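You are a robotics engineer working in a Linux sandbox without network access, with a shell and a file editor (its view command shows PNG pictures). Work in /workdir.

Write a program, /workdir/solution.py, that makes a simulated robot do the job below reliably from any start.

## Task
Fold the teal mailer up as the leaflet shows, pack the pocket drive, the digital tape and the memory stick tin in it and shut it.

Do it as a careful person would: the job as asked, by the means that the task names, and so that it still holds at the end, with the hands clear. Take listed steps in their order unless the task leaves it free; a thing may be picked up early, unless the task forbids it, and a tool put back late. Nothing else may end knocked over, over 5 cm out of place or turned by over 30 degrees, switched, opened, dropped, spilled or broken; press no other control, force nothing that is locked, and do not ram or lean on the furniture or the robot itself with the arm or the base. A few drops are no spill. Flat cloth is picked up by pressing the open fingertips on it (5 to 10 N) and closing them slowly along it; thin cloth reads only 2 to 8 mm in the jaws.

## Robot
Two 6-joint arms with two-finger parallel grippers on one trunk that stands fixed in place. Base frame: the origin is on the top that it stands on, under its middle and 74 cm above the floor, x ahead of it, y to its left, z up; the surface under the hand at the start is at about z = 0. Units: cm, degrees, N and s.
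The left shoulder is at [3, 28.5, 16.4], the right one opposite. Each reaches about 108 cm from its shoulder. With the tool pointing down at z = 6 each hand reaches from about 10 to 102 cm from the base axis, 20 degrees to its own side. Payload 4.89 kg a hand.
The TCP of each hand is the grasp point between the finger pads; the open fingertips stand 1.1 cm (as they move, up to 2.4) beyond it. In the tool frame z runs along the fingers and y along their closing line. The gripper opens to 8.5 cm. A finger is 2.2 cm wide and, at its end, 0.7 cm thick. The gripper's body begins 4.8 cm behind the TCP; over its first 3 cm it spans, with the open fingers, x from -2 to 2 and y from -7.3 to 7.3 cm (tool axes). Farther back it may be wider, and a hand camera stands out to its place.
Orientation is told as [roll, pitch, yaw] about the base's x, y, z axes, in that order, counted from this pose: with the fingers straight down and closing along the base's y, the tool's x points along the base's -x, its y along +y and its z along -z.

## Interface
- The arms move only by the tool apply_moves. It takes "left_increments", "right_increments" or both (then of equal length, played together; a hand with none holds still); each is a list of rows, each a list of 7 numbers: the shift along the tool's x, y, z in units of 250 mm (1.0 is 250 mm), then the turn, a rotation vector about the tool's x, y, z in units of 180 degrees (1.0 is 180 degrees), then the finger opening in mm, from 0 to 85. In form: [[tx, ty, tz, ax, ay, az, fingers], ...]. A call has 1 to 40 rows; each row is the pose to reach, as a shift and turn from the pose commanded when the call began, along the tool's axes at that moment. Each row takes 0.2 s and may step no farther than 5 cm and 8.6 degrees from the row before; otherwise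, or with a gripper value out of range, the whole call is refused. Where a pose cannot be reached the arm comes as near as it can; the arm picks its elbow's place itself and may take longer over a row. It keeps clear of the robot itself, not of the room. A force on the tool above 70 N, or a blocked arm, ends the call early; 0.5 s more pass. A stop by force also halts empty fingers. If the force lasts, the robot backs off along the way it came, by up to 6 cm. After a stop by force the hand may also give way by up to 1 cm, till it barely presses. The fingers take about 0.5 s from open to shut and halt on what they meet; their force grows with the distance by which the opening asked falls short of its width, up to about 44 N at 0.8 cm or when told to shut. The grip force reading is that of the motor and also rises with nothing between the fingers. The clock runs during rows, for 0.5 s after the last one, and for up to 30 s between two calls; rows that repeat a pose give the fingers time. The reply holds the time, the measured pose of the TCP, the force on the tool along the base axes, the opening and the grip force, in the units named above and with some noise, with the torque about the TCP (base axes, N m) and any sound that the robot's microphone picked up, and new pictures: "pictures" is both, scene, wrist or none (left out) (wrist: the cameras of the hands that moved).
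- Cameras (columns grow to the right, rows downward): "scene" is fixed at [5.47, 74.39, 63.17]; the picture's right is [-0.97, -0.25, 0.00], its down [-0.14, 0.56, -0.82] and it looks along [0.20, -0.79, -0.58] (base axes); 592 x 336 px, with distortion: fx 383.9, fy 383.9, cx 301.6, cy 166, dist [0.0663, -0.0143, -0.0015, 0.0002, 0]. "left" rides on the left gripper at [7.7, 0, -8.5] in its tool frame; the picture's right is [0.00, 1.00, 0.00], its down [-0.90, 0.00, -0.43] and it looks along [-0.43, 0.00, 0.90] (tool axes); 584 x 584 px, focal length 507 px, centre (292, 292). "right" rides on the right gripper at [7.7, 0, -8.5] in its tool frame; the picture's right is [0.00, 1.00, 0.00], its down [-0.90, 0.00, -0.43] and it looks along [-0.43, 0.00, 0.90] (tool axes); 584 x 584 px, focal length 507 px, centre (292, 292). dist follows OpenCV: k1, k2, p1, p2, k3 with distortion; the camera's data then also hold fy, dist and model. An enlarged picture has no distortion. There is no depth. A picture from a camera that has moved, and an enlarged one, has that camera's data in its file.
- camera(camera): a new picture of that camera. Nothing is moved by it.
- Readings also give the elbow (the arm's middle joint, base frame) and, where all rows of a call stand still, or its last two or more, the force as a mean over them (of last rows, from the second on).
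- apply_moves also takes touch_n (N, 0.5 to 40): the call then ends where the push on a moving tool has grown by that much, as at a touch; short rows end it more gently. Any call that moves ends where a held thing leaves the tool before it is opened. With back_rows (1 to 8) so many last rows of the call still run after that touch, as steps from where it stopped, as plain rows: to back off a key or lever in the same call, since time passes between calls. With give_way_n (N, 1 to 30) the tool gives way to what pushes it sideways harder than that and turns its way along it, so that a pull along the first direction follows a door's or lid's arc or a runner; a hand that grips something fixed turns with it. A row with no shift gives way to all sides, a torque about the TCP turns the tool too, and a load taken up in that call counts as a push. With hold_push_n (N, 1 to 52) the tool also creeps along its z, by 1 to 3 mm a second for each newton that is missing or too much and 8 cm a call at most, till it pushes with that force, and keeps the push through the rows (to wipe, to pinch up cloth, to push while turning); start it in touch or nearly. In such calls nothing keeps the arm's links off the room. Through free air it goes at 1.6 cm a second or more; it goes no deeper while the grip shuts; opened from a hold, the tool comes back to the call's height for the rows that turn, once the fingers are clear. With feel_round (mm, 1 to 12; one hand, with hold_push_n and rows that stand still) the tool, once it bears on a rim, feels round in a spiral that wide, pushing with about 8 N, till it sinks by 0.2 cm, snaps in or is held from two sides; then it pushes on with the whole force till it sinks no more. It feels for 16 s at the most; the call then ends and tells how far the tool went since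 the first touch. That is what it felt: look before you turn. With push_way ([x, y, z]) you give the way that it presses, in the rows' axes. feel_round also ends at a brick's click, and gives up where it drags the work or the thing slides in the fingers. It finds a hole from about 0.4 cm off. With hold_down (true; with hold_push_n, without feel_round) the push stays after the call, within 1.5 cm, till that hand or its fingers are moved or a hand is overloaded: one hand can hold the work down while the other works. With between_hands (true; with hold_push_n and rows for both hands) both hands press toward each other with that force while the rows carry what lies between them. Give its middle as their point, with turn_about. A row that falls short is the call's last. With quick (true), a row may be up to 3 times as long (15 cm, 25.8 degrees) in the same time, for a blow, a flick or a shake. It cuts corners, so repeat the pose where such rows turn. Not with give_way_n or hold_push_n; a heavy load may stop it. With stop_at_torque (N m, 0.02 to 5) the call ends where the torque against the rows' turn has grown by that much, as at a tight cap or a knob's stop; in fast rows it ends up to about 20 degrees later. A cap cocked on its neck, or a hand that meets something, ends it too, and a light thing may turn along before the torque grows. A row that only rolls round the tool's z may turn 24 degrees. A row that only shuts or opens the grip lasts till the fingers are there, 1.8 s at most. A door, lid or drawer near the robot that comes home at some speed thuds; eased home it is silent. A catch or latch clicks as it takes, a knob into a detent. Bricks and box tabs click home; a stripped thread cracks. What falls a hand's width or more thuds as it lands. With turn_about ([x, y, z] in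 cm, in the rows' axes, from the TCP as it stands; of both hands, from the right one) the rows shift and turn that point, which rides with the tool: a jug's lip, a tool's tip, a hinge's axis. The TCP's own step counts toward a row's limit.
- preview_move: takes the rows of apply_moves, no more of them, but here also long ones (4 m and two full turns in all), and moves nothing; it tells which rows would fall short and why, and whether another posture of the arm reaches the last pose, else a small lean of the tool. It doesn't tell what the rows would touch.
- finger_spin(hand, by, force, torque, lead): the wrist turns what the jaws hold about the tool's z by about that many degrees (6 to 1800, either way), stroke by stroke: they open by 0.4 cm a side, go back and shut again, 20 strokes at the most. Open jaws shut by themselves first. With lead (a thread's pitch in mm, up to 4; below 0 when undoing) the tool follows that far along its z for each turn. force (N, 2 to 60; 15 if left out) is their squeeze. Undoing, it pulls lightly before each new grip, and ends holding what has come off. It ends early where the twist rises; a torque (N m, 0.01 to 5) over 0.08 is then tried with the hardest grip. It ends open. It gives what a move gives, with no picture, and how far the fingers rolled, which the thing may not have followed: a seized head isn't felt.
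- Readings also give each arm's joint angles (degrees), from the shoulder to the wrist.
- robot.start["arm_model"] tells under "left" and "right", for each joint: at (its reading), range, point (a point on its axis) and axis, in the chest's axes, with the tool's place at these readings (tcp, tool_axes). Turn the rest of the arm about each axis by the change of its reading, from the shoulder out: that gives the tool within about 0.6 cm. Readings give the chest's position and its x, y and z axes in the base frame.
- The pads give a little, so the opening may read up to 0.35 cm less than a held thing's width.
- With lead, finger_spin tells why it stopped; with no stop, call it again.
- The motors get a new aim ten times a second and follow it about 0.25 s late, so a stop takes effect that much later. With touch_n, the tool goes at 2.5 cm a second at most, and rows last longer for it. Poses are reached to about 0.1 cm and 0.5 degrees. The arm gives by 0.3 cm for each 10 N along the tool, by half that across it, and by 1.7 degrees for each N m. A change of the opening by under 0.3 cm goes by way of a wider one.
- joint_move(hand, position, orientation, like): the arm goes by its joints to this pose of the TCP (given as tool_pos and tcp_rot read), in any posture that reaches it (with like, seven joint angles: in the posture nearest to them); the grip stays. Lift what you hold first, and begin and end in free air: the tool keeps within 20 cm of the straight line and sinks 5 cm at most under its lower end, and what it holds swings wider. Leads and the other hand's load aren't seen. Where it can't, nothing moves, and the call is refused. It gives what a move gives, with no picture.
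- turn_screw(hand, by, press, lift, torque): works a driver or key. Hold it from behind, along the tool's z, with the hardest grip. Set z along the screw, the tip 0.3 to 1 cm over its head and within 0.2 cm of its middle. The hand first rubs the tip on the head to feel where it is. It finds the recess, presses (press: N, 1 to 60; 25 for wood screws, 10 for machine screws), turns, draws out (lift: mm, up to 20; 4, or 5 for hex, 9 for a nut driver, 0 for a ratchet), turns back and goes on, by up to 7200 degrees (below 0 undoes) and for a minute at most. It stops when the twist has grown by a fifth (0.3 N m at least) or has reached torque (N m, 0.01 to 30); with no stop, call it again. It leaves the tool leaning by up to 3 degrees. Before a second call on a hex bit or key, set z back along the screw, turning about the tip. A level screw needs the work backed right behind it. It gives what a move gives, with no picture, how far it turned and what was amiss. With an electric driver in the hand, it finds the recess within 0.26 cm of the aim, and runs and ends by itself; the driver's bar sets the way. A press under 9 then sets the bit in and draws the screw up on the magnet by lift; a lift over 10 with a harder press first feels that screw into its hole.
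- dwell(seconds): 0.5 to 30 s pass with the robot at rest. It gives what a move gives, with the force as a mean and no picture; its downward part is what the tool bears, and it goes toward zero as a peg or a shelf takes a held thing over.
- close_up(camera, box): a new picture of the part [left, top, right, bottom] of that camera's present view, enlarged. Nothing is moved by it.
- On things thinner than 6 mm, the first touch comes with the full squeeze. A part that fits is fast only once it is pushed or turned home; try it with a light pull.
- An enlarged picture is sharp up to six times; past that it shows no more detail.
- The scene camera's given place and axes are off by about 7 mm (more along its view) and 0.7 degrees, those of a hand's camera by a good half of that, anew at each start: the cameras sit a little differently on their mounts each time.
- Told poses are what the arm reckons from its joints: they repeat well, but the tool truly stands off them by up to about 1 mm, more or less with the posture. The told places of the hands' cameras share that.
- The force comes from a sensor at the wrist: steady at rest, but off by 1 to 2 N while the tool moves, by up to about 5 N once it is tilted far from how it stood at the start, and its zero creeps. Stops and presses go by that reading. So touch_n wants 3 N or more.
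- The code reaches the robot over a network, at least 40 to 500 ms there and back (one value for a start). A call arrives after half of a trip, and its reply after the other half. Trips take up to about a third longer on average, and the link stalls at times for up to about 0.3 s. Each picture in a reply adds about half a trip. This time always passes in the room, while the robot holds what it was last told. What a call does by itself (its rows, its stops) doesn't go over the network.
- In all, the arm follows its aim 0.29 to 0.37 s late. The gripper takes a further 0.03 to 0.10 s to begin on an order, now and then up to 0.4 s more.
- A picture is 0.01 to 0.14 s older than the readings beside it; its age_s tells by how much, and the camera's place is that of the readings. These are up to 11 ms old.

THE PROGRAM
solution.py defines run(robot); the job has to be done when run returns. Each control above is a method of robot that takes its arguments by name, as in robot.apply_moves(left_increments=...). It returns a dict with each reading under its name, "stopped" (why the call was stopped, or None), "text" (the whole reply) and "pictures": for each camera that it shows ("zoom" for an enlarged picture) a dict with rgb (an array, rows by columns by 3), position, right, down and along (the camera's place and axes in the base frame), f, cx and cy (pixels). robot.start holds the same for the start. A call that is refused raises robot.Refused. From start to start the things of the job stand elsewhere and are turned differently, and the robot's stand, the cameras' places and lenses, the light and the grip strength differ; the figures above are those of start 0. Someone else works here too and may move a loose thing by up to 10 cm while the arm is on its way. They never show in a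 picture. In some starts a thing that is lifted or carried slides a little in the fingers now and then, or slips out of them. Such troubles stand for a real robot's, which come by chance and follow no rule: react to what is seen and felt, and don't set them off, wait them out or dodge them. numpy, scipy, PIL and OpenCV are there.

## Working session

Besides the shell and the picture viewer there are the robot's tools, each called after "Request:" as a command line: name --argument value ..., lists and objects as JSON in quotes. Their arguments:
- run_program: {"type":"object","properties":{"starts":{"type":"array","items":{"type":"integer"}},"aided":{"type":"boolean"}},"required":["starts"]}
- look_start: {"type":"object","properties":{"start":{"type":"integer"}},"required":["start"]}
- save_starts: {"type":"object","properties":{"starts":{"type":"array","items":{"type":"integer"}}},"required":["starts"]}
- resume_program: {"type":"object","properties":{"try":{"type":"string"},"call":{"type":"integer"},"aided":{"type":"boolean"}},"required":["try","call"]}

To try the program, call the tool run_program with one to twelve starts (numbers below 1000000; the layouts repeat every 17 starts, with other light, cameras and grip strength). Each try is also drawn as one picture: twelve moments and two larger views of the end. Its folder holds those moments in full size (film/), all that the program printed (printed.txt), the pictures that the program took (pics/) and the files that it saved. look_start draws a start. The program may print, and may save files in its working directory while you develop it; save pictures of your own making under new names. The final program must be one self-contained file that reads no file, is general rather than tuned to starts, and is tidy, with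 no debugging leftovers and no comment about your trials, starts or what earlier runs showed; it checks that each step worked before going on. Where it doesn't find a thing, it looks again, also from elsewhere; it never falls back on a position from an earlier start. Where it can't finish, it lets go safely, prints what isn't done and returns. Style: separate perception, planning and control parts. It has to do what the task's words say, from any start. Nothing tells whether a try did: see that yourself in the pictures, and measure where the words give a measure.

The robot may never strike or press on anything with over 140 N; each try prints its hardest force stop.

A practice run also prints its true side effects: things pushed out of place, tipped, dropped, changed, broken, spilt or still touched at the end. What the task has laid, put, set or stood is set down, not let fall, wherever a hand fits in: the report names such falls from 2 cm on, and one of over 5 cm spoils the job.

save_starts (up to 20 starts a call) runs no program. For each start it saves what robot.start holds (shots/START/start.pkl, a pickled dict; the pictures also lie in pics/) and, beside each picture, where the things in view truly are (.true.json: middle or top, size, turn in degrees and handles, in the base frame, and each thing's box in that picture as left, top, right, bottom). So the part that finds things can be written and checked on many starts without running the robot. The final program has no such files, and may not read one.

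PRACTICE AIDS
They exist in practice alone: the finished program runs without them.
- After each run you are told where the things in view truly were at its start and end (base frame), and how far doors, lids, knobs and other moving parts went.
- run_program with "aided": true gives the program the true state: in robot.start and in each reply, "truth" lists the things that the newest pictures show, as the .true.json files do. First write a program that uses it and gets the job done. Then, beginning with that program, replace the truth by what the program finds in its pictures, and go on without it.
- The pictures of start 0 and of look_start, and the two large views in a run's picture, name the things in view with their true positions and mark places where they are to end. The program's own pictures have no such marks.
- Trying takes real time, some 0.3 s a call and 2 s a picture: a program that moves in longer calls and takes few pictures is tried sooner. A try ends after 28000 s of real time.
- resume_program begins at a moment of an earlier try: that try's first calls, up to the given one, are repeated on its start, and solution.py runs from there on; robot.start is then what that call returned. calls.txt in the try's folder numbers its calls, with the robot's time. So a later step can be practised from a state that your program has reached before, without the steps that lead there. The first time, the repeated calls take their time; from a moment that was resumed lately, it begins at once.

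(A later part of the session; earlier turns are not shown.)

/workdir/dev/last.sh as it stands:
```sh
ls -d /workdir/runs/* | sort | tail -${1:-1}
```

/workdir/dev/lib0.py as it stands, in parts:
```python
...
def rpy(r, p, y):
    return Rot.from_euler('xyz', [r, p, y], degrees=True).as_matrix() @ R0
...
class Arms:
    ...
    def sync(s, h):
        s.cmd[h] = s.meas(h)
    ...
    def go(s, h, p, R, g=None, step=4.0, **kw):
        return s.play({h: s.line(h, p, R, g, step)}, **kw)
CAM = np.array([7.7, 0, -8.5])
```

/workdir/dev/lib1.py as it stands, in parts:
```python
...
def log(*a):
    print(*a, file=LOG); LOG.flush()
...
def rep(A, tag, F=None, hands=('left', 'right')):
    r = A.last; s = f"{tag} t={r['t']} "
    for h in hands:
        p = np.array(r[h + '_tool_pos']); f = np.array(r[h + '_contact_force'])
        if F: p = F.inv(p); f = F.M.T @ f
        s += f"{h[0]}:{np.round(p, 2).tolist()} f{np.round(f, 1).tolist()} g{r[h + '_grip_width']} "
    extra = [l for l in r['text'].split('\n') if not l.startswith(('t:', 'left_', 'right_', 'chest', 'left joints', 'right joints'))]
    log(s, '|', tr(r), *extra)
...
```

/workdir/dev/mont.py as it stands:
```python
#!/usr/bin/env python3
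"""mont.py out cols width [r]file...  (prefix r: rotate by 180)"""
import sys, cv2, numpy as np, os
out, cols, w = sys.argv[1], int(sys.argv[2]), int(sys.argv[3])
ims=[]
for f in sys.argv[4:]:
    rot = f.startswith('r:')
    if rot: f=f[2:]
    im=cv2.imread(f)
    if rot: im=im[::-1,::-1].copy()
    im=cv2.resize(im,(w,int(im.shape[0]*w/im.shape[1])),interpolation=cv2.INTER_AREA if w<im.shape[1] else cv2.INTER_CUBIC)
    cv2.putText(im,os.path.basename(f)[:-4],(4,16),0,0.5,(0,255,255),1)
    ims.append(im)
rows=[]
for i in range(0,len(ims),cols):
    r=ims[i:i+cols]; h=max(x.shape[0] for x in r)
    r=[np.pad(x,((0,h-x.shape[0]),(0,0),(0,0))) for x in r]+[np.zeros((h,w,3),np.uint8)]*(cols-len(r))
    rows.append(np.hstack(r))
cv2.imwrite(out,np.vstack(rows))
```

Request:
resume_program --try "009_start47" --call 22 --aided true

```text
start 47: the program ran to its end; ended at 106 s after 17 calls; force stops 0; side effects: masters back is still touched; picture: runs/011_start47/film.png
truly, at the start (base frame, cm): teal mailer middle [17.7, 6.3, 0.2], turned 133.0 degrees; pocket drive middle [53.3, -15.2, 1.3], turned 125.0 degrees; teal mailer inside top [17.4, 6.0, 0.3], turned 133.0 degrees; digital tape middle [46.3, -20.2, 1.3], turned 125.0 degrees; memory stick tin middle [39.5, -25.0, 1.4], turned 125.0 degrees; orange t-shirt middle [30.7, -48.3, 3.9], its own corners (two of the hem, then the upper outer ends) [[24.8, -42.5, 0.7], [31.8, -46.2, 0.6], [25.5, -56.7, 0.6], [30.8, -38.7, 0.8]], the middle of its top edge [34.3, -58.2, 0.7], 17% lying open; outgoing tray middle [46.3, -20.2, 0.5], turned 125.0 degrees; shirt basket middle [29.4, -48.4, 3.0], turned 140.0 degrees; teal mailer left front ear middle [33.0, 3.8, 0.2], turned to -0.0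 degrees (shut 90.0, open 0.0); teal mailer front wall middle [24.8, 12.9, 0.2], turned to 0.0 degrees (shut 90.0, open 0.0); teal mailer left inner wall middle [32.0, -9.2, 0.2], turned to 0.0 degrees (shut 90.0, open 0.0); teal mailer left wall top middle [29.4, -6.4, 0.2], turned to 0.0 degrees (shut 90.0, open 0.0); teal mailer left outer wall middle [26.8, -3.5, 0.2], turned to 0.0 degrees (shut 90.0, open 0.0)
truly, at the end (base frame, cm): teal mailer middle [16.9, 6.0, 0.2], turned 135.0 degrees; pocket drive middle [53.3, -15.2, 1.3], turned 125.0 degrees; teal mailer inside top [16.6, 5.8, 0.3], turned 135.0 degrees; digital tape middle [46.3, -20.2, 1.3], turned 125.0 degrees; memory stick tin middle [39.5, -25.0, 1.4], turned 125.0 degrees; teal mailer left back ear middle [18.9, -9.4, 0.2], turned to 0.2 degrees (shut 90.0, open 0.0); teal mailer front wall middle [21.7, 10.9, 3.6], turned to 78.8 degrees (shut 90.0, open 0.0); teal mailer back wall middle [10.1, -0.9, 0.2], turned to 0.1 degrees (shut 90.0, open 0.0); teal mailer left outer wall middle [26.4, -3.4, 0.2], turned to 0.5 degrees (shut 90.0, open 0.0); teal mailer left lid wing middle [11.4, -15.6, 0.2], turned to 0.1 degrees (shut 90.0, open 0.0); teal mailer lid middle [3.3, -7.6, 0.2], turned to 0.0 degrees (shut 90.0, open 0.0); teal mailer left wall top middle [29.2, -6.2, 0.2], turned to -0.1 degrees (shut 90.0, open 0.0); teal mailer right outer wall middle [7.4, 15.5, 0.2], turned to 0.1 degrees (shut 90.0, open 0.0); teal mailer left front ear middle [30.5, 2.3, 3.5], turned to -1.3 degrees (shut 90.0, open 0.0); teal mailer left inner wall middle [31.9, -8.9, 0.2], turned to -0.0 degrees (shut 90.0, open 0.0); teal mailer right wall top middle [4.7, 18.2, 0.2], turned to -0.1 degrees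 (shut 90.0, open 0.0)
truly, parts that move: teal mailer left front ear turns from 90 (shut) to 0 (open) degrees: -0 at the start, -2.7 to -0 on the way, -1.3 at the end; teal mailer front wall turns from 90 (shut) to 0 (open) degrees: 0 at the start, 0 to 136.5 on the way, 78.8 at the end; teal mailer left inner wall turns from 90 (shut) to 0 (open) degrees: 0 at the start, 0 to 0 on the way, -0 at the end; teal mailer left wall top turns from 90 (shut) to 0 (open) degrees: 0 at the start, -0.1 to 0 on the way, -0.1 at the end; teal mailer left outer wall turns from 90 (shut) to 0 (open) degrees: 0 at the start, 0 to 0.5 on the way, 0.5 at the end; teal mailer back wall turns from 90 (shut) to 0 (open) degrees: 0 at the start, 0 to 2.2 on the way, 0.1 at the end; teal mailer right front ear turns from 90 (shut) to 0 (open) degrees: -0.4 at the start, -0.4 to -0.4 on the way, -0.4 at the end; teal mailer right back ear turns from 90 (shut) to 0 (open) degrees: 0 at the start, 0 to 0 on the way, 0 at the end
```

```bash
cd /workdir; for D in $(dev/last.sh 1); do echo $D; cat $D/log.txt | cut -c1-130 | grep -v zoom; done
```

```text
/workdir/runs/011_start47
down4.0 [ 4.05 -2.6   4.09] [ 0.9 -5.6  1.8] [136.2, -1.5, None] [0.2 0.2] 
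waited 3 [ 4.05 -2.54  4.08] [ 0.9 -4.4  1.3] [136.5, -2.7, None] [0.2 0.2] 
released [  3.98 -10.04   5.04] [-0.2  0.6 -0.2] [77.1, -1.2, None] [0.2 0.2] 
down4.0 [ 4.01 -2.65  4.12] [ 0.7 -5.1  1.1] [136.0, -1.7, None] [0.2 0.2] 
waited 5 [ 4.03 -2.61  4.11] [ 1.  -4.2  1.3] [136.3, -2.5, None] [0.3 0.3] 
released [ 3.99 -9.98  5.06] [-0.2  0.6 -0.5] [78.6, -1.2, None] [0.2 0.2] 
down4.0 [ 4.01 -2.62  4.06] [ 0.7 -4.9  1.3] [136.1, -1.7, None] [0.3 0.3] 
waited 10 [ 4.04 -2.54  4.07] [ 0.7 -3.9  1. ] [136.2, -2.5, None] [0.3 0.3] 
released [ 4.07 -9.99  5.04] [ 0.1  0.3 -0.2] [78.8, -1.2, None] [0.3 0.3] 
down4.0 [ 4.07 -2.62  4.04] [ 0.5 -5.3  1.3] [135.8, -1.5, None] [0.3 0.4] 
waited 25 [ 4.04 -2.54  4.05] [ 0.8 -3.6  0.9] [135.9, -2.3, None] [0.3 0.4] 
released [ 3.98 -9.98  5.04] [ 0.1  0.7 -0.4] [78.8, -1.3, None] [0.3 0.4] 
```

```bash
cd /workdir
cat dev/lib0.py dev/lib1.py > solution.py; cat >> solution.py <<'EOF'
def run(robot):
    A = Arms(robot)
    for i, (c, yaw, pit) in enumerate((((35,-5,40),172,-25), ((12,-30,42),110,-15))):
        R = rpy(0, pit, yaw)
        if i == 0: A.go('right', [45,-5,40], rpy(0,0,90))
        r = A.go('right', np.array(c) - R @ CAM, R, pictures='wrist'); pickle.dump(r, open(f'post{i}.pkl', 'wb')); rep(A, 'post', None, ['right']); log(r['right_joint angles'])
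        A.sync('right')
    A.go('right', [35,-15,30], rpy(0,0,45))
    def probe(tag, p0, p1, R):
        A.go('right', p0, R, 0); A.sync('right')
        pa, Ra = A.cmd['right']; p1 = np.array(p1, float); n = min(40, int(round(np.linalg.norm(p1-p0))))
        rows = [[*(Ra.T @ ((p1 - pa) * k / n) / 25).tolist(), 0, 0, 0, 0] for k in range(1, n+1)]
        r = robot.preview_move(right_increments=rows)
        log(tag, p0, p1, n, {k: v for k, v in r.items() if k not in ('truth',)})
    probe('post low', [30,0,3], [0,0,3], rpy(0,0,90))
    probe('post high', [30,0,25], [-5,0,25], rpy(0,0,90))
    probe('own base', [30,-15,3], [10,-35,3], rpy(0,0,90))
    probe('own base lean', [26,-5,5], [26,-35,5], rpy(35,0,0))
    A.go('left', [35,15,5], rpy(0,0,-90), 0)
    probe('other hand', [35,-10,5], [35,15,5], rpy(0,0,90))
EOF
```

```text
(no output)
```

Request:
run_program --starts '[1]' --aided true

```text
start 1: the program ran to its end; ended at 27 s after 15 calls; force stops 0; side effects: none; picture: runs/012_start1/film.png
truly, at the start (base frame, cm): teal mailer middle [16.8, -6.2, 0.2], turned -73.0 degrees; pocket drive middle [8.7, 28.1, 1.3], turned -89.0 degrees; teal mailer inside top [17.1, -6.1, 0.3], turned -73.0 degrees; digital tape middle [17.3, 28.2, 1.3], turned -89.0 degrees; memory stick tin middle [25.7, 28.4, 1.4], turned -89.0 degrees; teal mailer tuck flap middle [44.0, 2.0, 0.2], turned to -0.0 degrees (shut 90.0, open 0.0); leaflet middle [62.0, -9.8, 13.3], turned -92.0 degrees; teal mailer lid middle [35.2, -0.7, 0.2], turned to -0.0 degrees (shut 90.0, open 0.0); teal mailer left lid wing middle [31.9, 10.2, 0.2], turned to 0.0 degrees (shut 90.0, open 0.0); teal mailer right lid wing middle [38.5, -11.5, 0.2], turned to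 0.0 degrees (shut 90.0, open 0.0); teal mailer back wall middle [26.1, -3.4, 0.2], turned to -0.0 degrees (shut 90.0, open 0.0); teal mailer left back ear middle [22.4, 8.3, 0.2], turned to 0.0 degrees (shut 90.0, open 0.0); orange t-shirt middle [48.0, 38.9, 4.0], its own corners (two of the hem, then the upper outer ends) [[47.5, 30.8, 0.7], [45.7, 38.4, 0.6], [57.8, 40.5, 0.6], [40.7, 32.8, 0.8]], the middle of its top edge [53.3, 48.1, 0.7], 17% lying open; teal mailer right back ear middle [29.4, -15.2, 0.2], turned to 0.0 degrees (shut 90.0, open 0.0); shirt basket middle [49.0, 38.0, 3.0], turned -90.0 degrees; teal mailer left outer wall middle [12.9, 6.7, 0.2], turned to 0.0 degrees (shut 90.0, open 0.0)
truly, at the end (base frame, cm): teal mailer middle [16.8, -6.2, 0.2], turned -73.0 degrees; pocket drive middle [8.7, 28.1, 1.3], turned -89.0 degrees; teal mailer inside top [17.1, -6.1, 0.3], turned -73.0 degrees; digital tape middle [17.3, 28.2, 1.3], turned -89.0 degrees; memory stick tin middle [25.7, 28.4, 1.4], turned -89.0 degrees; teal mailer right lid wing middle [38.5, -11.5, 0.2], turned to 0.0 degrees (shut 90.0, open 0.0); teal mailer left lid wing middle [31.9, 10.2, 0.2], turned to 0.0 degrees (shut 90.0, open 0.0); teal mailer right back ear middle [29.4, -15.2, 0.2], turned to 0.0 degrees (shut 90.0, open 0.0); teal mailer lid middle [35.2, -0.7, 0.2], turned to -0.0 degrees (shut 90.0, open 0.0); teal mailer back wall middle [26.1, -3.4, 0.2], turned to -0.0 degrees (shut 90.0, open 0.0); teal mailer left back ear middle [22.4, 8.3, 0.2], turned to 0.0 degrees (shut 90.0, open 0.0); teal mailer tuck flap middle [44.0, 2.0, 0.2], turned to -0.0 degrees (shut 90.0, open 0.0); teal mailer right outer wall middle [20.6, -19.0, 0.2], turned to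 0.0 degrees (shut 90.0, open 0.0); teal mailer right wall top middle [21.7, -22.7, 0.2], turned to 0.0 degrees (shut 90.0, open 0.0); teal mailer right inner wall middle [22.8, -26.4, 0.2], turned to 0.0 degrees (shut 90.0, open 0.0); outgoing tray middle [17.3, 28.2, 0.5], turned -89.0 degrees
truly, parts that move: teal mailer tuck flap turns from 90 (shut) to 0 (open) degrees: -0 at the start, -0 to -0 on the way, -0 at the end; teal mailer lid turns from 90 (shut) to 0 (open) degrees: -0 at the start, -0 to -0 on the way, -0 at the end; teal mailer left lid wing turns from 90 (shut) to 0 (open) degrees: 0 at the start, 0 to 0 on the way, 0 at the end; teal mailer right lid wing turns from 90 (shut) to 0 (open) degrees: 0 at the start, 0 to 0 on the way, 0 at the end; teal mailer back wall turns from 90 (shut) to 0 (open) degrees: -0 at the start, -0 to -0 on the way, -0 at the end; teal mailer left back ear turns from 90 (shut) to 0 (open) degrees: 0 at the start, 0 to 0 on the way, 0 at the end; teal mailer right back ear turns from 90 (shut) to 0 (open) degrees: 0 at the start, 0 to 0 on the way, 0 at the end; teal mailer left outer wall turns from 90 (shut) to 0 (open) degrees: 0 at the start, 0 to 0 on the way, 0 at the end
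```

```bash
cd /workdir; D=$(dev/last.sh 1); cat $D/log.txt | cut -c1-900; dev/mont.py tmp/m.png 2 584 $(ls $D/pics/*right.png | grep -v 000_ | sed 's/^/r:/')
```

```text
post t=6.0 r:[24.52, -3.52, 35.55] f[0.9, 0.8, 1.5] g8.51  | M[16.8, -6.2, 0.2] y-73.0 t0 F=0 B=-0 L=-0 lbe=0 rbe=0 lo=0 ro=0 lt=0 lw=0 rw=0
[35.6, -5.2, 0.0, 92.4, 68.8, 73.1, -139.5]
post t=8.2 r:[8.61, -20.9, 35.85] f[0.5, -0.2, 0.3] g8.51  | M[16.8, -6.2, 0.2] y-73.0 t0 F=0 B=-0 lfe=-0 rfe=-0 rbe=0 ro=0 rt=0 ri=0
[15.5, -56.3, 0.0, 116.5, 59.0, 75.1, -94.3]
post low [30, 0, 3] [0. 0. 3.] 30 {'stopped': None, 'text': "right hand would fall short: row 21, 22, 23, 24, 25, 26, 27, 28, 29, 30 (row 21: the arm would meet the robot's body; short by 0.5 cm and 0.0 degrees; no clear posture reaches the last pose from here)", 'right hand would fall short': "row 21, 22, 23, 24, 25, 26, 27, 28, 29, 30 (row 21: the arm would meet the robot's body; short by 0.5 cm and 0.0 degrees; no clear posture reaches the last pose from here)", 'pictures': {}}
post high [30, 0, 25] [-5.  0. 25.] 35 {'stopped': None, 'text': "right hand would fall short: row 28, 29, 30, 31, 32, 33, 34, 35 (row 28: the arm would meet the robot's body; short by 1.1 cm and 0.0 degrees; no clear posture reaches the last pose from here)", 'right hand would fall short': "row 28, 29, 30, 31, 32, 33, 34, 35 (row 28: the arm would meet the robot's body; short by 1.1 cm and 0.0 degrees; no clear posture reaches the last pose from here)", 'pictures': {}}
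own base [30, -15, 3] [ 10. -35.   3.] 28 {'stopped': None, 'text': "right hand would fall short: row 12, 13, 14, 15, 16, 17, 18, 19, 20, 21, 22, 23, 24, 25, 26, 27, 28 (row 12: the arm would meet the robot's body; short by 0.8 cm and 0.0 degrees; no clear posture reaches the last pose from here)", 'right hand would fall short': "row 12, 13, 14, 15, 16, 17, 18, 19, 20, 21, 22, 23, 24, 25, 26, 27, 28 (row 12: the arm would meet the robot's body; short by 0.8 cm and 0.0 degrees; no clear posture reaches the last pose from here)", 'pictures': {}}
own base lean [26, -5, 5] [ 26. -35.   5.] 30 {'stopped': None, 'text': "right hand would fall short: row 7, 8, 9, 10, 11, 12, 13, 14, 15, 16, 17, 18, 19, 20, 21, 22, 23, 24, 25, 26, 27, 28, 29, 30 (row 7: the arm would meet the robot's body; short by 1.1 cm and 0.0 degrees; no clear posture reaches the last pose from here; it does with the tool turned by [0.0, 12.0, 9.0] degrees about the base axes)", 'right hand would fall short': "row 7, 8, 9, 10, 11, 12, 13, 14, 15, 16, 17, 18, 19, 20, 21, 22, 23, 24, 25, 26, 27, 28, 29, 30 (row 7: the arm would meet the robot's body; short by 1.1 cm and 0.0 degrees; no clear posture reaches the last pose from here; it does with the tool turned by [0.0, 12.0, 9.0] degrees about the base axes)", 'pictures': {}}
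other hand [35, -10, 5] [35. 15.  5.] 25 {'stopped': None, 'text': 'right hand would fall short: row 18, 19, 20, 21, 22, 23, 24, 25 (row 18: the arm would meet the other arm; short by 1.1 cm and 0.0 degrees; no clear posture reaches the last pose from here; it does with the tool turned by [0.0, 30.0, 0.0] degrees about the base axes)', 'right hand would fall short': 'row 18, 19, 20, 21, 22, 23, 24, 25 (row 18: the arm would meet the other arm; short by 1.1 cm and 0.0 degrees; no clear posture reaches the last pose from here; it does with the tool turned by [0.0, 30.0, 0.0] degrees about the base axes)', 'pictures': {}}
```

View /workdir/tmp/m.png

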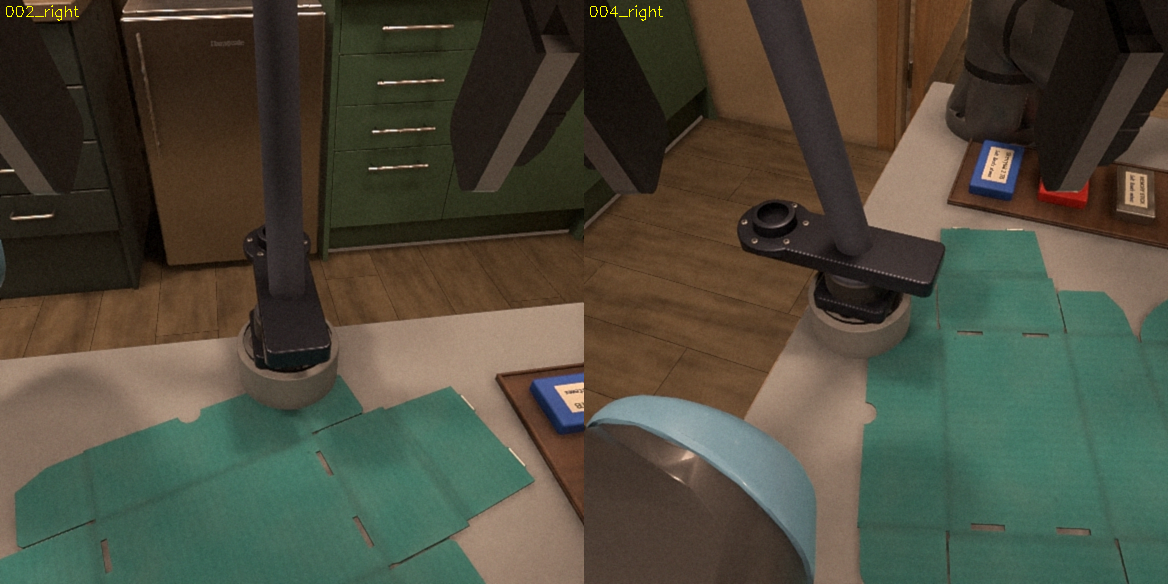

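```bash
cd /workdir && ls && ls dev && cat dev/lib0.py dev/lib1.py
```

```text
dev
pics
runs
shots
solution.py
start0
tmp
last.sh
lib0.py
lib1.py
mont.py
ortho.py
import numpy as np, pickle, json
from scipy.spatial.transform import Rotation as Rot
R0 = np.diag([-1.0, 1.0, -1.0])
def rpy(r, p, y):
    return Rot.from_euler('xyz', [r, p, y], degrees=True).as_matrix() @ R0
def to_rpy(R):
    return Rot.from_matrix(R @ R0).as_euler('xyz', degrees=True)
class Arms:
    def __init__(s, robot):
        s.robot = robot; s.last = robot.start; s.cmd = {}; s.grip = {}
        for h in ('left', 'right'):
            s.sync(h); s.grip[h] = min(85, s.last[h + '_grip_width'] * 10)
    def meas(s, h):
        return np.array(s.last[h + '_tool_pos']), rpy(*s.last[h + '_tcp_rot'])
    def sync(s, h):
        s.cmd[h] = s.meas(h)
    def line(s, h, p, R, g=None, step=4.0, turn=8.0):
        p0, Ra = s.cmd[h]; p = np.array(p, float)
        rv = Rot.from_matrix(Ra.T @ R).as_rotvec()
        n = int(max(1, np.ceil(np.linalg.norm(p - p0) / step), np.ceil(np.degrees(np.linalg.norm(rv)) / turn)))
        g = s.grip[h] if g is None else g
        return [(p0 + (p - p0) * k / n, Ra @ Rot.from_rotvec(rv * k / n).as_matrix(), g) for k in range(1, n + 1)]
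    def play(s, paths, **kw):
        n = max(len(v) for v in paths.values())
        for i in range(0, n, 40):
            args = {}
            for h, path in paths.items():
                path = path + [path[-1]] * (n - len(path))
                p0, Ra = s.cmd[h]
                args[h + '_increments'] = [[*(Ra.T @ (p - p0) / 25).tolist(), *(Rot.from_matrix(Ra.T @ R).as_rotvec() / np.pi).tolist(), float(g)] for p, R, g in path[i:i + 40]]
                s.cmd[h] = path[i:i + 40][-1][:2]; s.grip[h] = path[i:i + 40][-1][2]
            s.last = s.robot.apply_moves(**args, **kw)
            if s.last['stopped']:
                pass
                for h in paths: s.sync(h)
                break
        return s.last
    def go(s, h, p, R, g=None, step=4.0, **kw):
        return s.play({h: s.line(h, p, R, g, step)}, **kw)
CAM = np.array([7.7, 0, -8.5])
LOG = open('log.txt', 'w')
def log(*a):
    print(*a, file=LOG); LOG.flush()
SH = {'front wall':'F','back wall':'B','lid':'L','tuck flap':'T','left front ear':'lfe','right front ear':'rfe','left back ear':'lbe','right back ear':'rbe','left outer wall':'lo','right outer wall':'ro','left wall top':'lt','right wall top':'rt','left inner wall':'li','right inner wall':'ri','left lid wing':'lw','right lid wing':'rw'}
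def tr(r):
    T = {t['name']: t for t in r.get('truth') or []}
    s = ''
    if 'teal mailer' in T:
        m = T['teal mailer']; s += f"M{m['centre']} y{m['yaw']} t{m['tilt']} "
    return s + ' '.join(f"{v}={T['teal mailer '+k]['now']:.0f}" for k, v in SH.items() if 'teal mailer ' + k in T)
class Frame:
    def __init__(s, x, y, yaw):
        s.c = np.array([x, y, 0.0]); s.yaw = yaw; s.M = Rot.from_euler('z', yaw, degrees=True).as_matrix()
    def p(s, u, v, z): return s.c + s.M @ np.array([u, v, z], float)
    def inv(s, p): return s.M.T @ (np.array(p) - s.c)
def true_frame(r):
    m = [t for t in r['truth'] if t['name'] == 'teal mailer'][0]
    return Frame(m['centre'][0], m['centre'][1], m['yaw'])
def axes(z, x):
    z = np.array(z, float); z /= np.linalg.norm(z); x = np.array(x, float); x = x - z * (x @ z); x /= np.linalg.norm(x)
    return np.stack([x, np.cross(z, x), z], 1)
def rep(A, tag, F=None, hands=('left', 'right')):
    r = A.last; s = f"{tag} t={r['t']} "
    for h in hands:
        p = np.array(r[h + '_tool_pos']); f = np.array(r[h + '_contact_force'])
        if F: p = F.inv(p); f = F.M.T @ f
        s += f"{h[0]}:{np.round(p, 2).tolist()} f{np.round(f, 1).tolist()} g{r[h + '_grip_width']} "
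    extra = [l for l in r['text'].split('\n') if not l.startswith(('t:', 'left_', 'right_', 'chest', 'left joints', 'right joints'))]
    log(s, '|', tr(r), *extra)
def zoom(A, P, half=60):
    pic = A.robot.start['pictures'].get('scene') or A.robot.camera(camera='scene')['pictures']['scene']
    d = np.array(P) - np.array(pic['position']); z = d @ np.array(pic['along'])
    x = pic['cx'] + pic['f'] * (d @ np.array(pic['right'])) / z; y = pic['cy'] + pic['f'] * (d @ np.array(pic['down'])) / z
    r = A.robot.close_up(camera='scene', box=[max(0, int(x - half * 1.4)), max(0, int(y - half)), min(592, int(x + half * 1.4)), min(336, int(y + half))])
    log('   zoom', tr(r))
    return r
def variant(robot):
    K = {9.63: 13, 6.75: 30, 11.69: 47, 15.46: 64, 5.58: 81, 10.14: 98}
    y = robot.start['left_tool_pos'][1]
    return K[min(K, key=lambda k: abs(k - y))]
def tipz(g): return 2.4 - 5.715 * (0.9954 - np.sqrt(1 - (g / 114.3 - 0.096) ** 2))
np.set_printoptions(suppress=True)
def ang(r, n):
    for t in r.get('truth') or []:
        if SH.get(t['name'][12:]) == n: return t['now']
```

```bash
cd /workdir && ls runs runs/* | head -60; ls start0/pics; ls shots; python -c "
import pickle
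s=pickle.load(open('shots/1/start.pkl','rb'))
print(s.keys()); import pprint; pprint.pprint(s['arm_model']); print(s['text'])
"
```

```text
runs:
002_start16
003_start16
004_start13
005_start13
007_start13
007_start30
007_start47
007_start64
008_start13
008_start30
008_start47
009_start13
009_start30
009_start47
010_start47
011_start47
012_start1

runs/002_start16:
calls.txt
film
film.png
pics
printed.txt
solution.py

runs/003_start16:
calls.txt
film
film.png
pics
printed.txt
solution.py
top.pkl
top0.pkl
top1.pkl
top2.pkl
top3.pkl

runs/004_start13:
calls.txt
film
film.png
log.txt
pics
printed.txt
solution.py

runs/005_start13:
calls.txt
film
film.png
g0.pkl
g1.pkl
g2.pkl
log.txt
pics
printed.txt
solution.py
000_left.json
000_left.png
000_right.json
000_right.png
000_scene.json
000_scene.png
0
1
10
11
12
13
14
15
16
2
3
30
4
47
5
6
64
7
8
81
9
98
dict_keys(['stopped', 'text', 't', 'left_tool_pos', 'left_tcp_rot', 'left_contact_force', 'left_wrist_torque', 'left_grip_width', 'left_grip_force', 'left_joint angles', 'left_elbow', 'right_tool_pos', 'right_tcp_rot', 'right_contact_force', 'right_wrist_torque', 'right_grip_width', 'right_grip_force', 'right_joint angles', 'right_elbow', 'chest position', 'chest axes', 'pictures', 'arm_model'])
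{'left': {'at': [-42.04, -4.26, 0.0, 95.44, 91.18, 89.94, -42.05],
          'axis': [[0.0, 0.0, -1.0],
                   [-0.6696, 0.7427, 0.0],
                   [0.0, 0.0, 0.0],
                   [-0.6696, 0.7427, 0.0],
                   [0.6696, -0.7427, 0.0],
                   [0.7427, 0.6696, 0.0002],
                   [-0.0009, 0.0007, 1.0]],
          'point': [[6.0, 42.0, 0.0],
                    [15.24, 31.75, 0.0],
                    [15.24, 31.75, 0.0],
                    [4.12, 39.36, 42.39],
                    [33.23, 65.61, 41.58],
                    [41.73, 56.17, 41.58],
                    [49.17, 62.86, 31.59]],
          'range': [[-170.0, 170.0],
                    [-95.0, 112.0],
                    [0.0, 0.0],
                    [2.0, 164.0],
                    [-66.0, 273.0],
                    [-170.0, 170.0],
                    [-175.0, 175.0]],
          'slides': [False, False, False, False, False, False, False],
          'tcp': [49.18, 62.85, 17.38],
          'tool_axes': [[-1.0, 0.0003, -0.0009],
                        [0.0003, 1.0, -0.0007],
                        [0.0009, -0.0007, -1.0]]},
 'right': {'at': [36.7, 17.13, 0.0, 80.61, 97.83, 89.97, 36.65],
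           'axis': [[0.0, 0.0, 1.0],
                    [-0.5976, 0.8018, 0.0],
                    [0.0, 0.0, 0.0],
                    [-0.5976, 0.8018, 0.0],
                    [0.5976, -0.8018, 0.0],
                    [-0.8018, -0.5976, -0.0015],
                    [0.0009, 0.0013, -1.0]],
           'point': [[6.0, -42.0, 0.0],
                     [-2.25, -30.94, 0.0],
                     [-2.25, -30.94, 0.0],
                     [15.62, -33.96, 40.62],
                     [46.77, -10.74, 35.34],
                     [39.18, -0.56, 35.34],
                     [47.2, 5.43, 25.35]],
           'range': [[-170.0, 170.0],
                     [-95.0, 112.0],
                     [0.0, 0.0],
                     [2.0, 164.0],
                     [-66.0, 273.0],
                     [-170.0, 170.0],
                     [-175.0, 175.0]],
           'slides': [False, False, False, False, False, False, False],
           'tcp': [47.21, 5.45, 11.15],
           'tool_axes': [[-1.0, -0.0009, -0.0009],
                         [-0.0009, 1.0, 0.0013],
                         [0.0009, 0.0013, -1.0]]}}
t: 0.0
left_tool_pos: [49.2, 62.87, 33.77]
left_tcp_rot: [0.0, 0.0, 0.0]
left_contact_force: [0.0, 0.0, 0.0]
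left_wrist_torque: [0.0, 0.0, 0.0]
left_grip_width: 8.51
left_grip_force: 0.0
left_joint angles: [-42.0, -4.3, 0.0, 95.4, 91.2, 89.9, -42.1]
left_elbow: [4.09, 39.4, 58.79]
right_tool_pos: [47.21, 5.44, 27.53]
right_tcp_rot: [0.1, 0.0, 0.0]
right_contact_force: [0.0, 0.0, 0.0]
right_wrist_torque: [0.0, 0.0, 0.0]
right_grip_width: 8.51
right_grip_force: 0.0
right_joint angles: [36.7, 17.1, 0.0, 80.6, 97.8, 90.0, 36.6]
right_elbow: [15.61, -34.0, 57.02]
chest position: [0.01, 0.01, 16.38]
chest axes: [[1.0, 0.0, 0.0], [0.0, 1.0, 0.0], [0.0, 0.0, 1.0]]
```

View /workdir/start0/pics/000_scene.png

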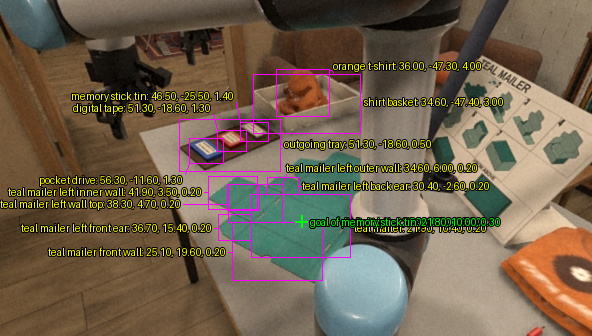

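Request:
look_start --start 1

```text
t: 0.0
left_tool_pos: [49.2, 62.87, 33.77]
left_tcp_rot: [0.0, 0.0, 0.0]
left_contact_force: [0.0, 0.0, 0.0]
left_wrist_torque: [0.0, 0.0, 0.0]
left_grip_width: 8.51
left_grip_force: 0.0
left_joint angles: [-42.0, -4.3, 0.0, 95.4, 91.2, 89.9, -42.1]
left_elbow: [4.09, 39.4, 58.79]
right_tool_pos: [47.21, 5.44, 27.53]
right_tcp_rot: [0.1, 0.0, 0.0]
right_contact_force: [0.0, 0.0, 0.0]
right_wrist_torque: [0.0, 0.0, 0.0]
right_grip_width: 8.51
right_grip_force: 0.0
right_joint angles: [36.7, 17.1, 0.0, 80.6, 97.8, 90.0, 36.6]
right_elbow: [15.61, -34.0, 57.02]
chest position: [0.01, 0.01, 16.38]
chest axes: [[1.0, 0.0, 0.0], [0.0, 1.0, 0.0], [0.0, 0.0, 1.0]]
pictures: runs/013_start1/pics/000_scene.png, runs/013_start1/pics/000_right.png, runs/013_start1/pics/000_left.png
```

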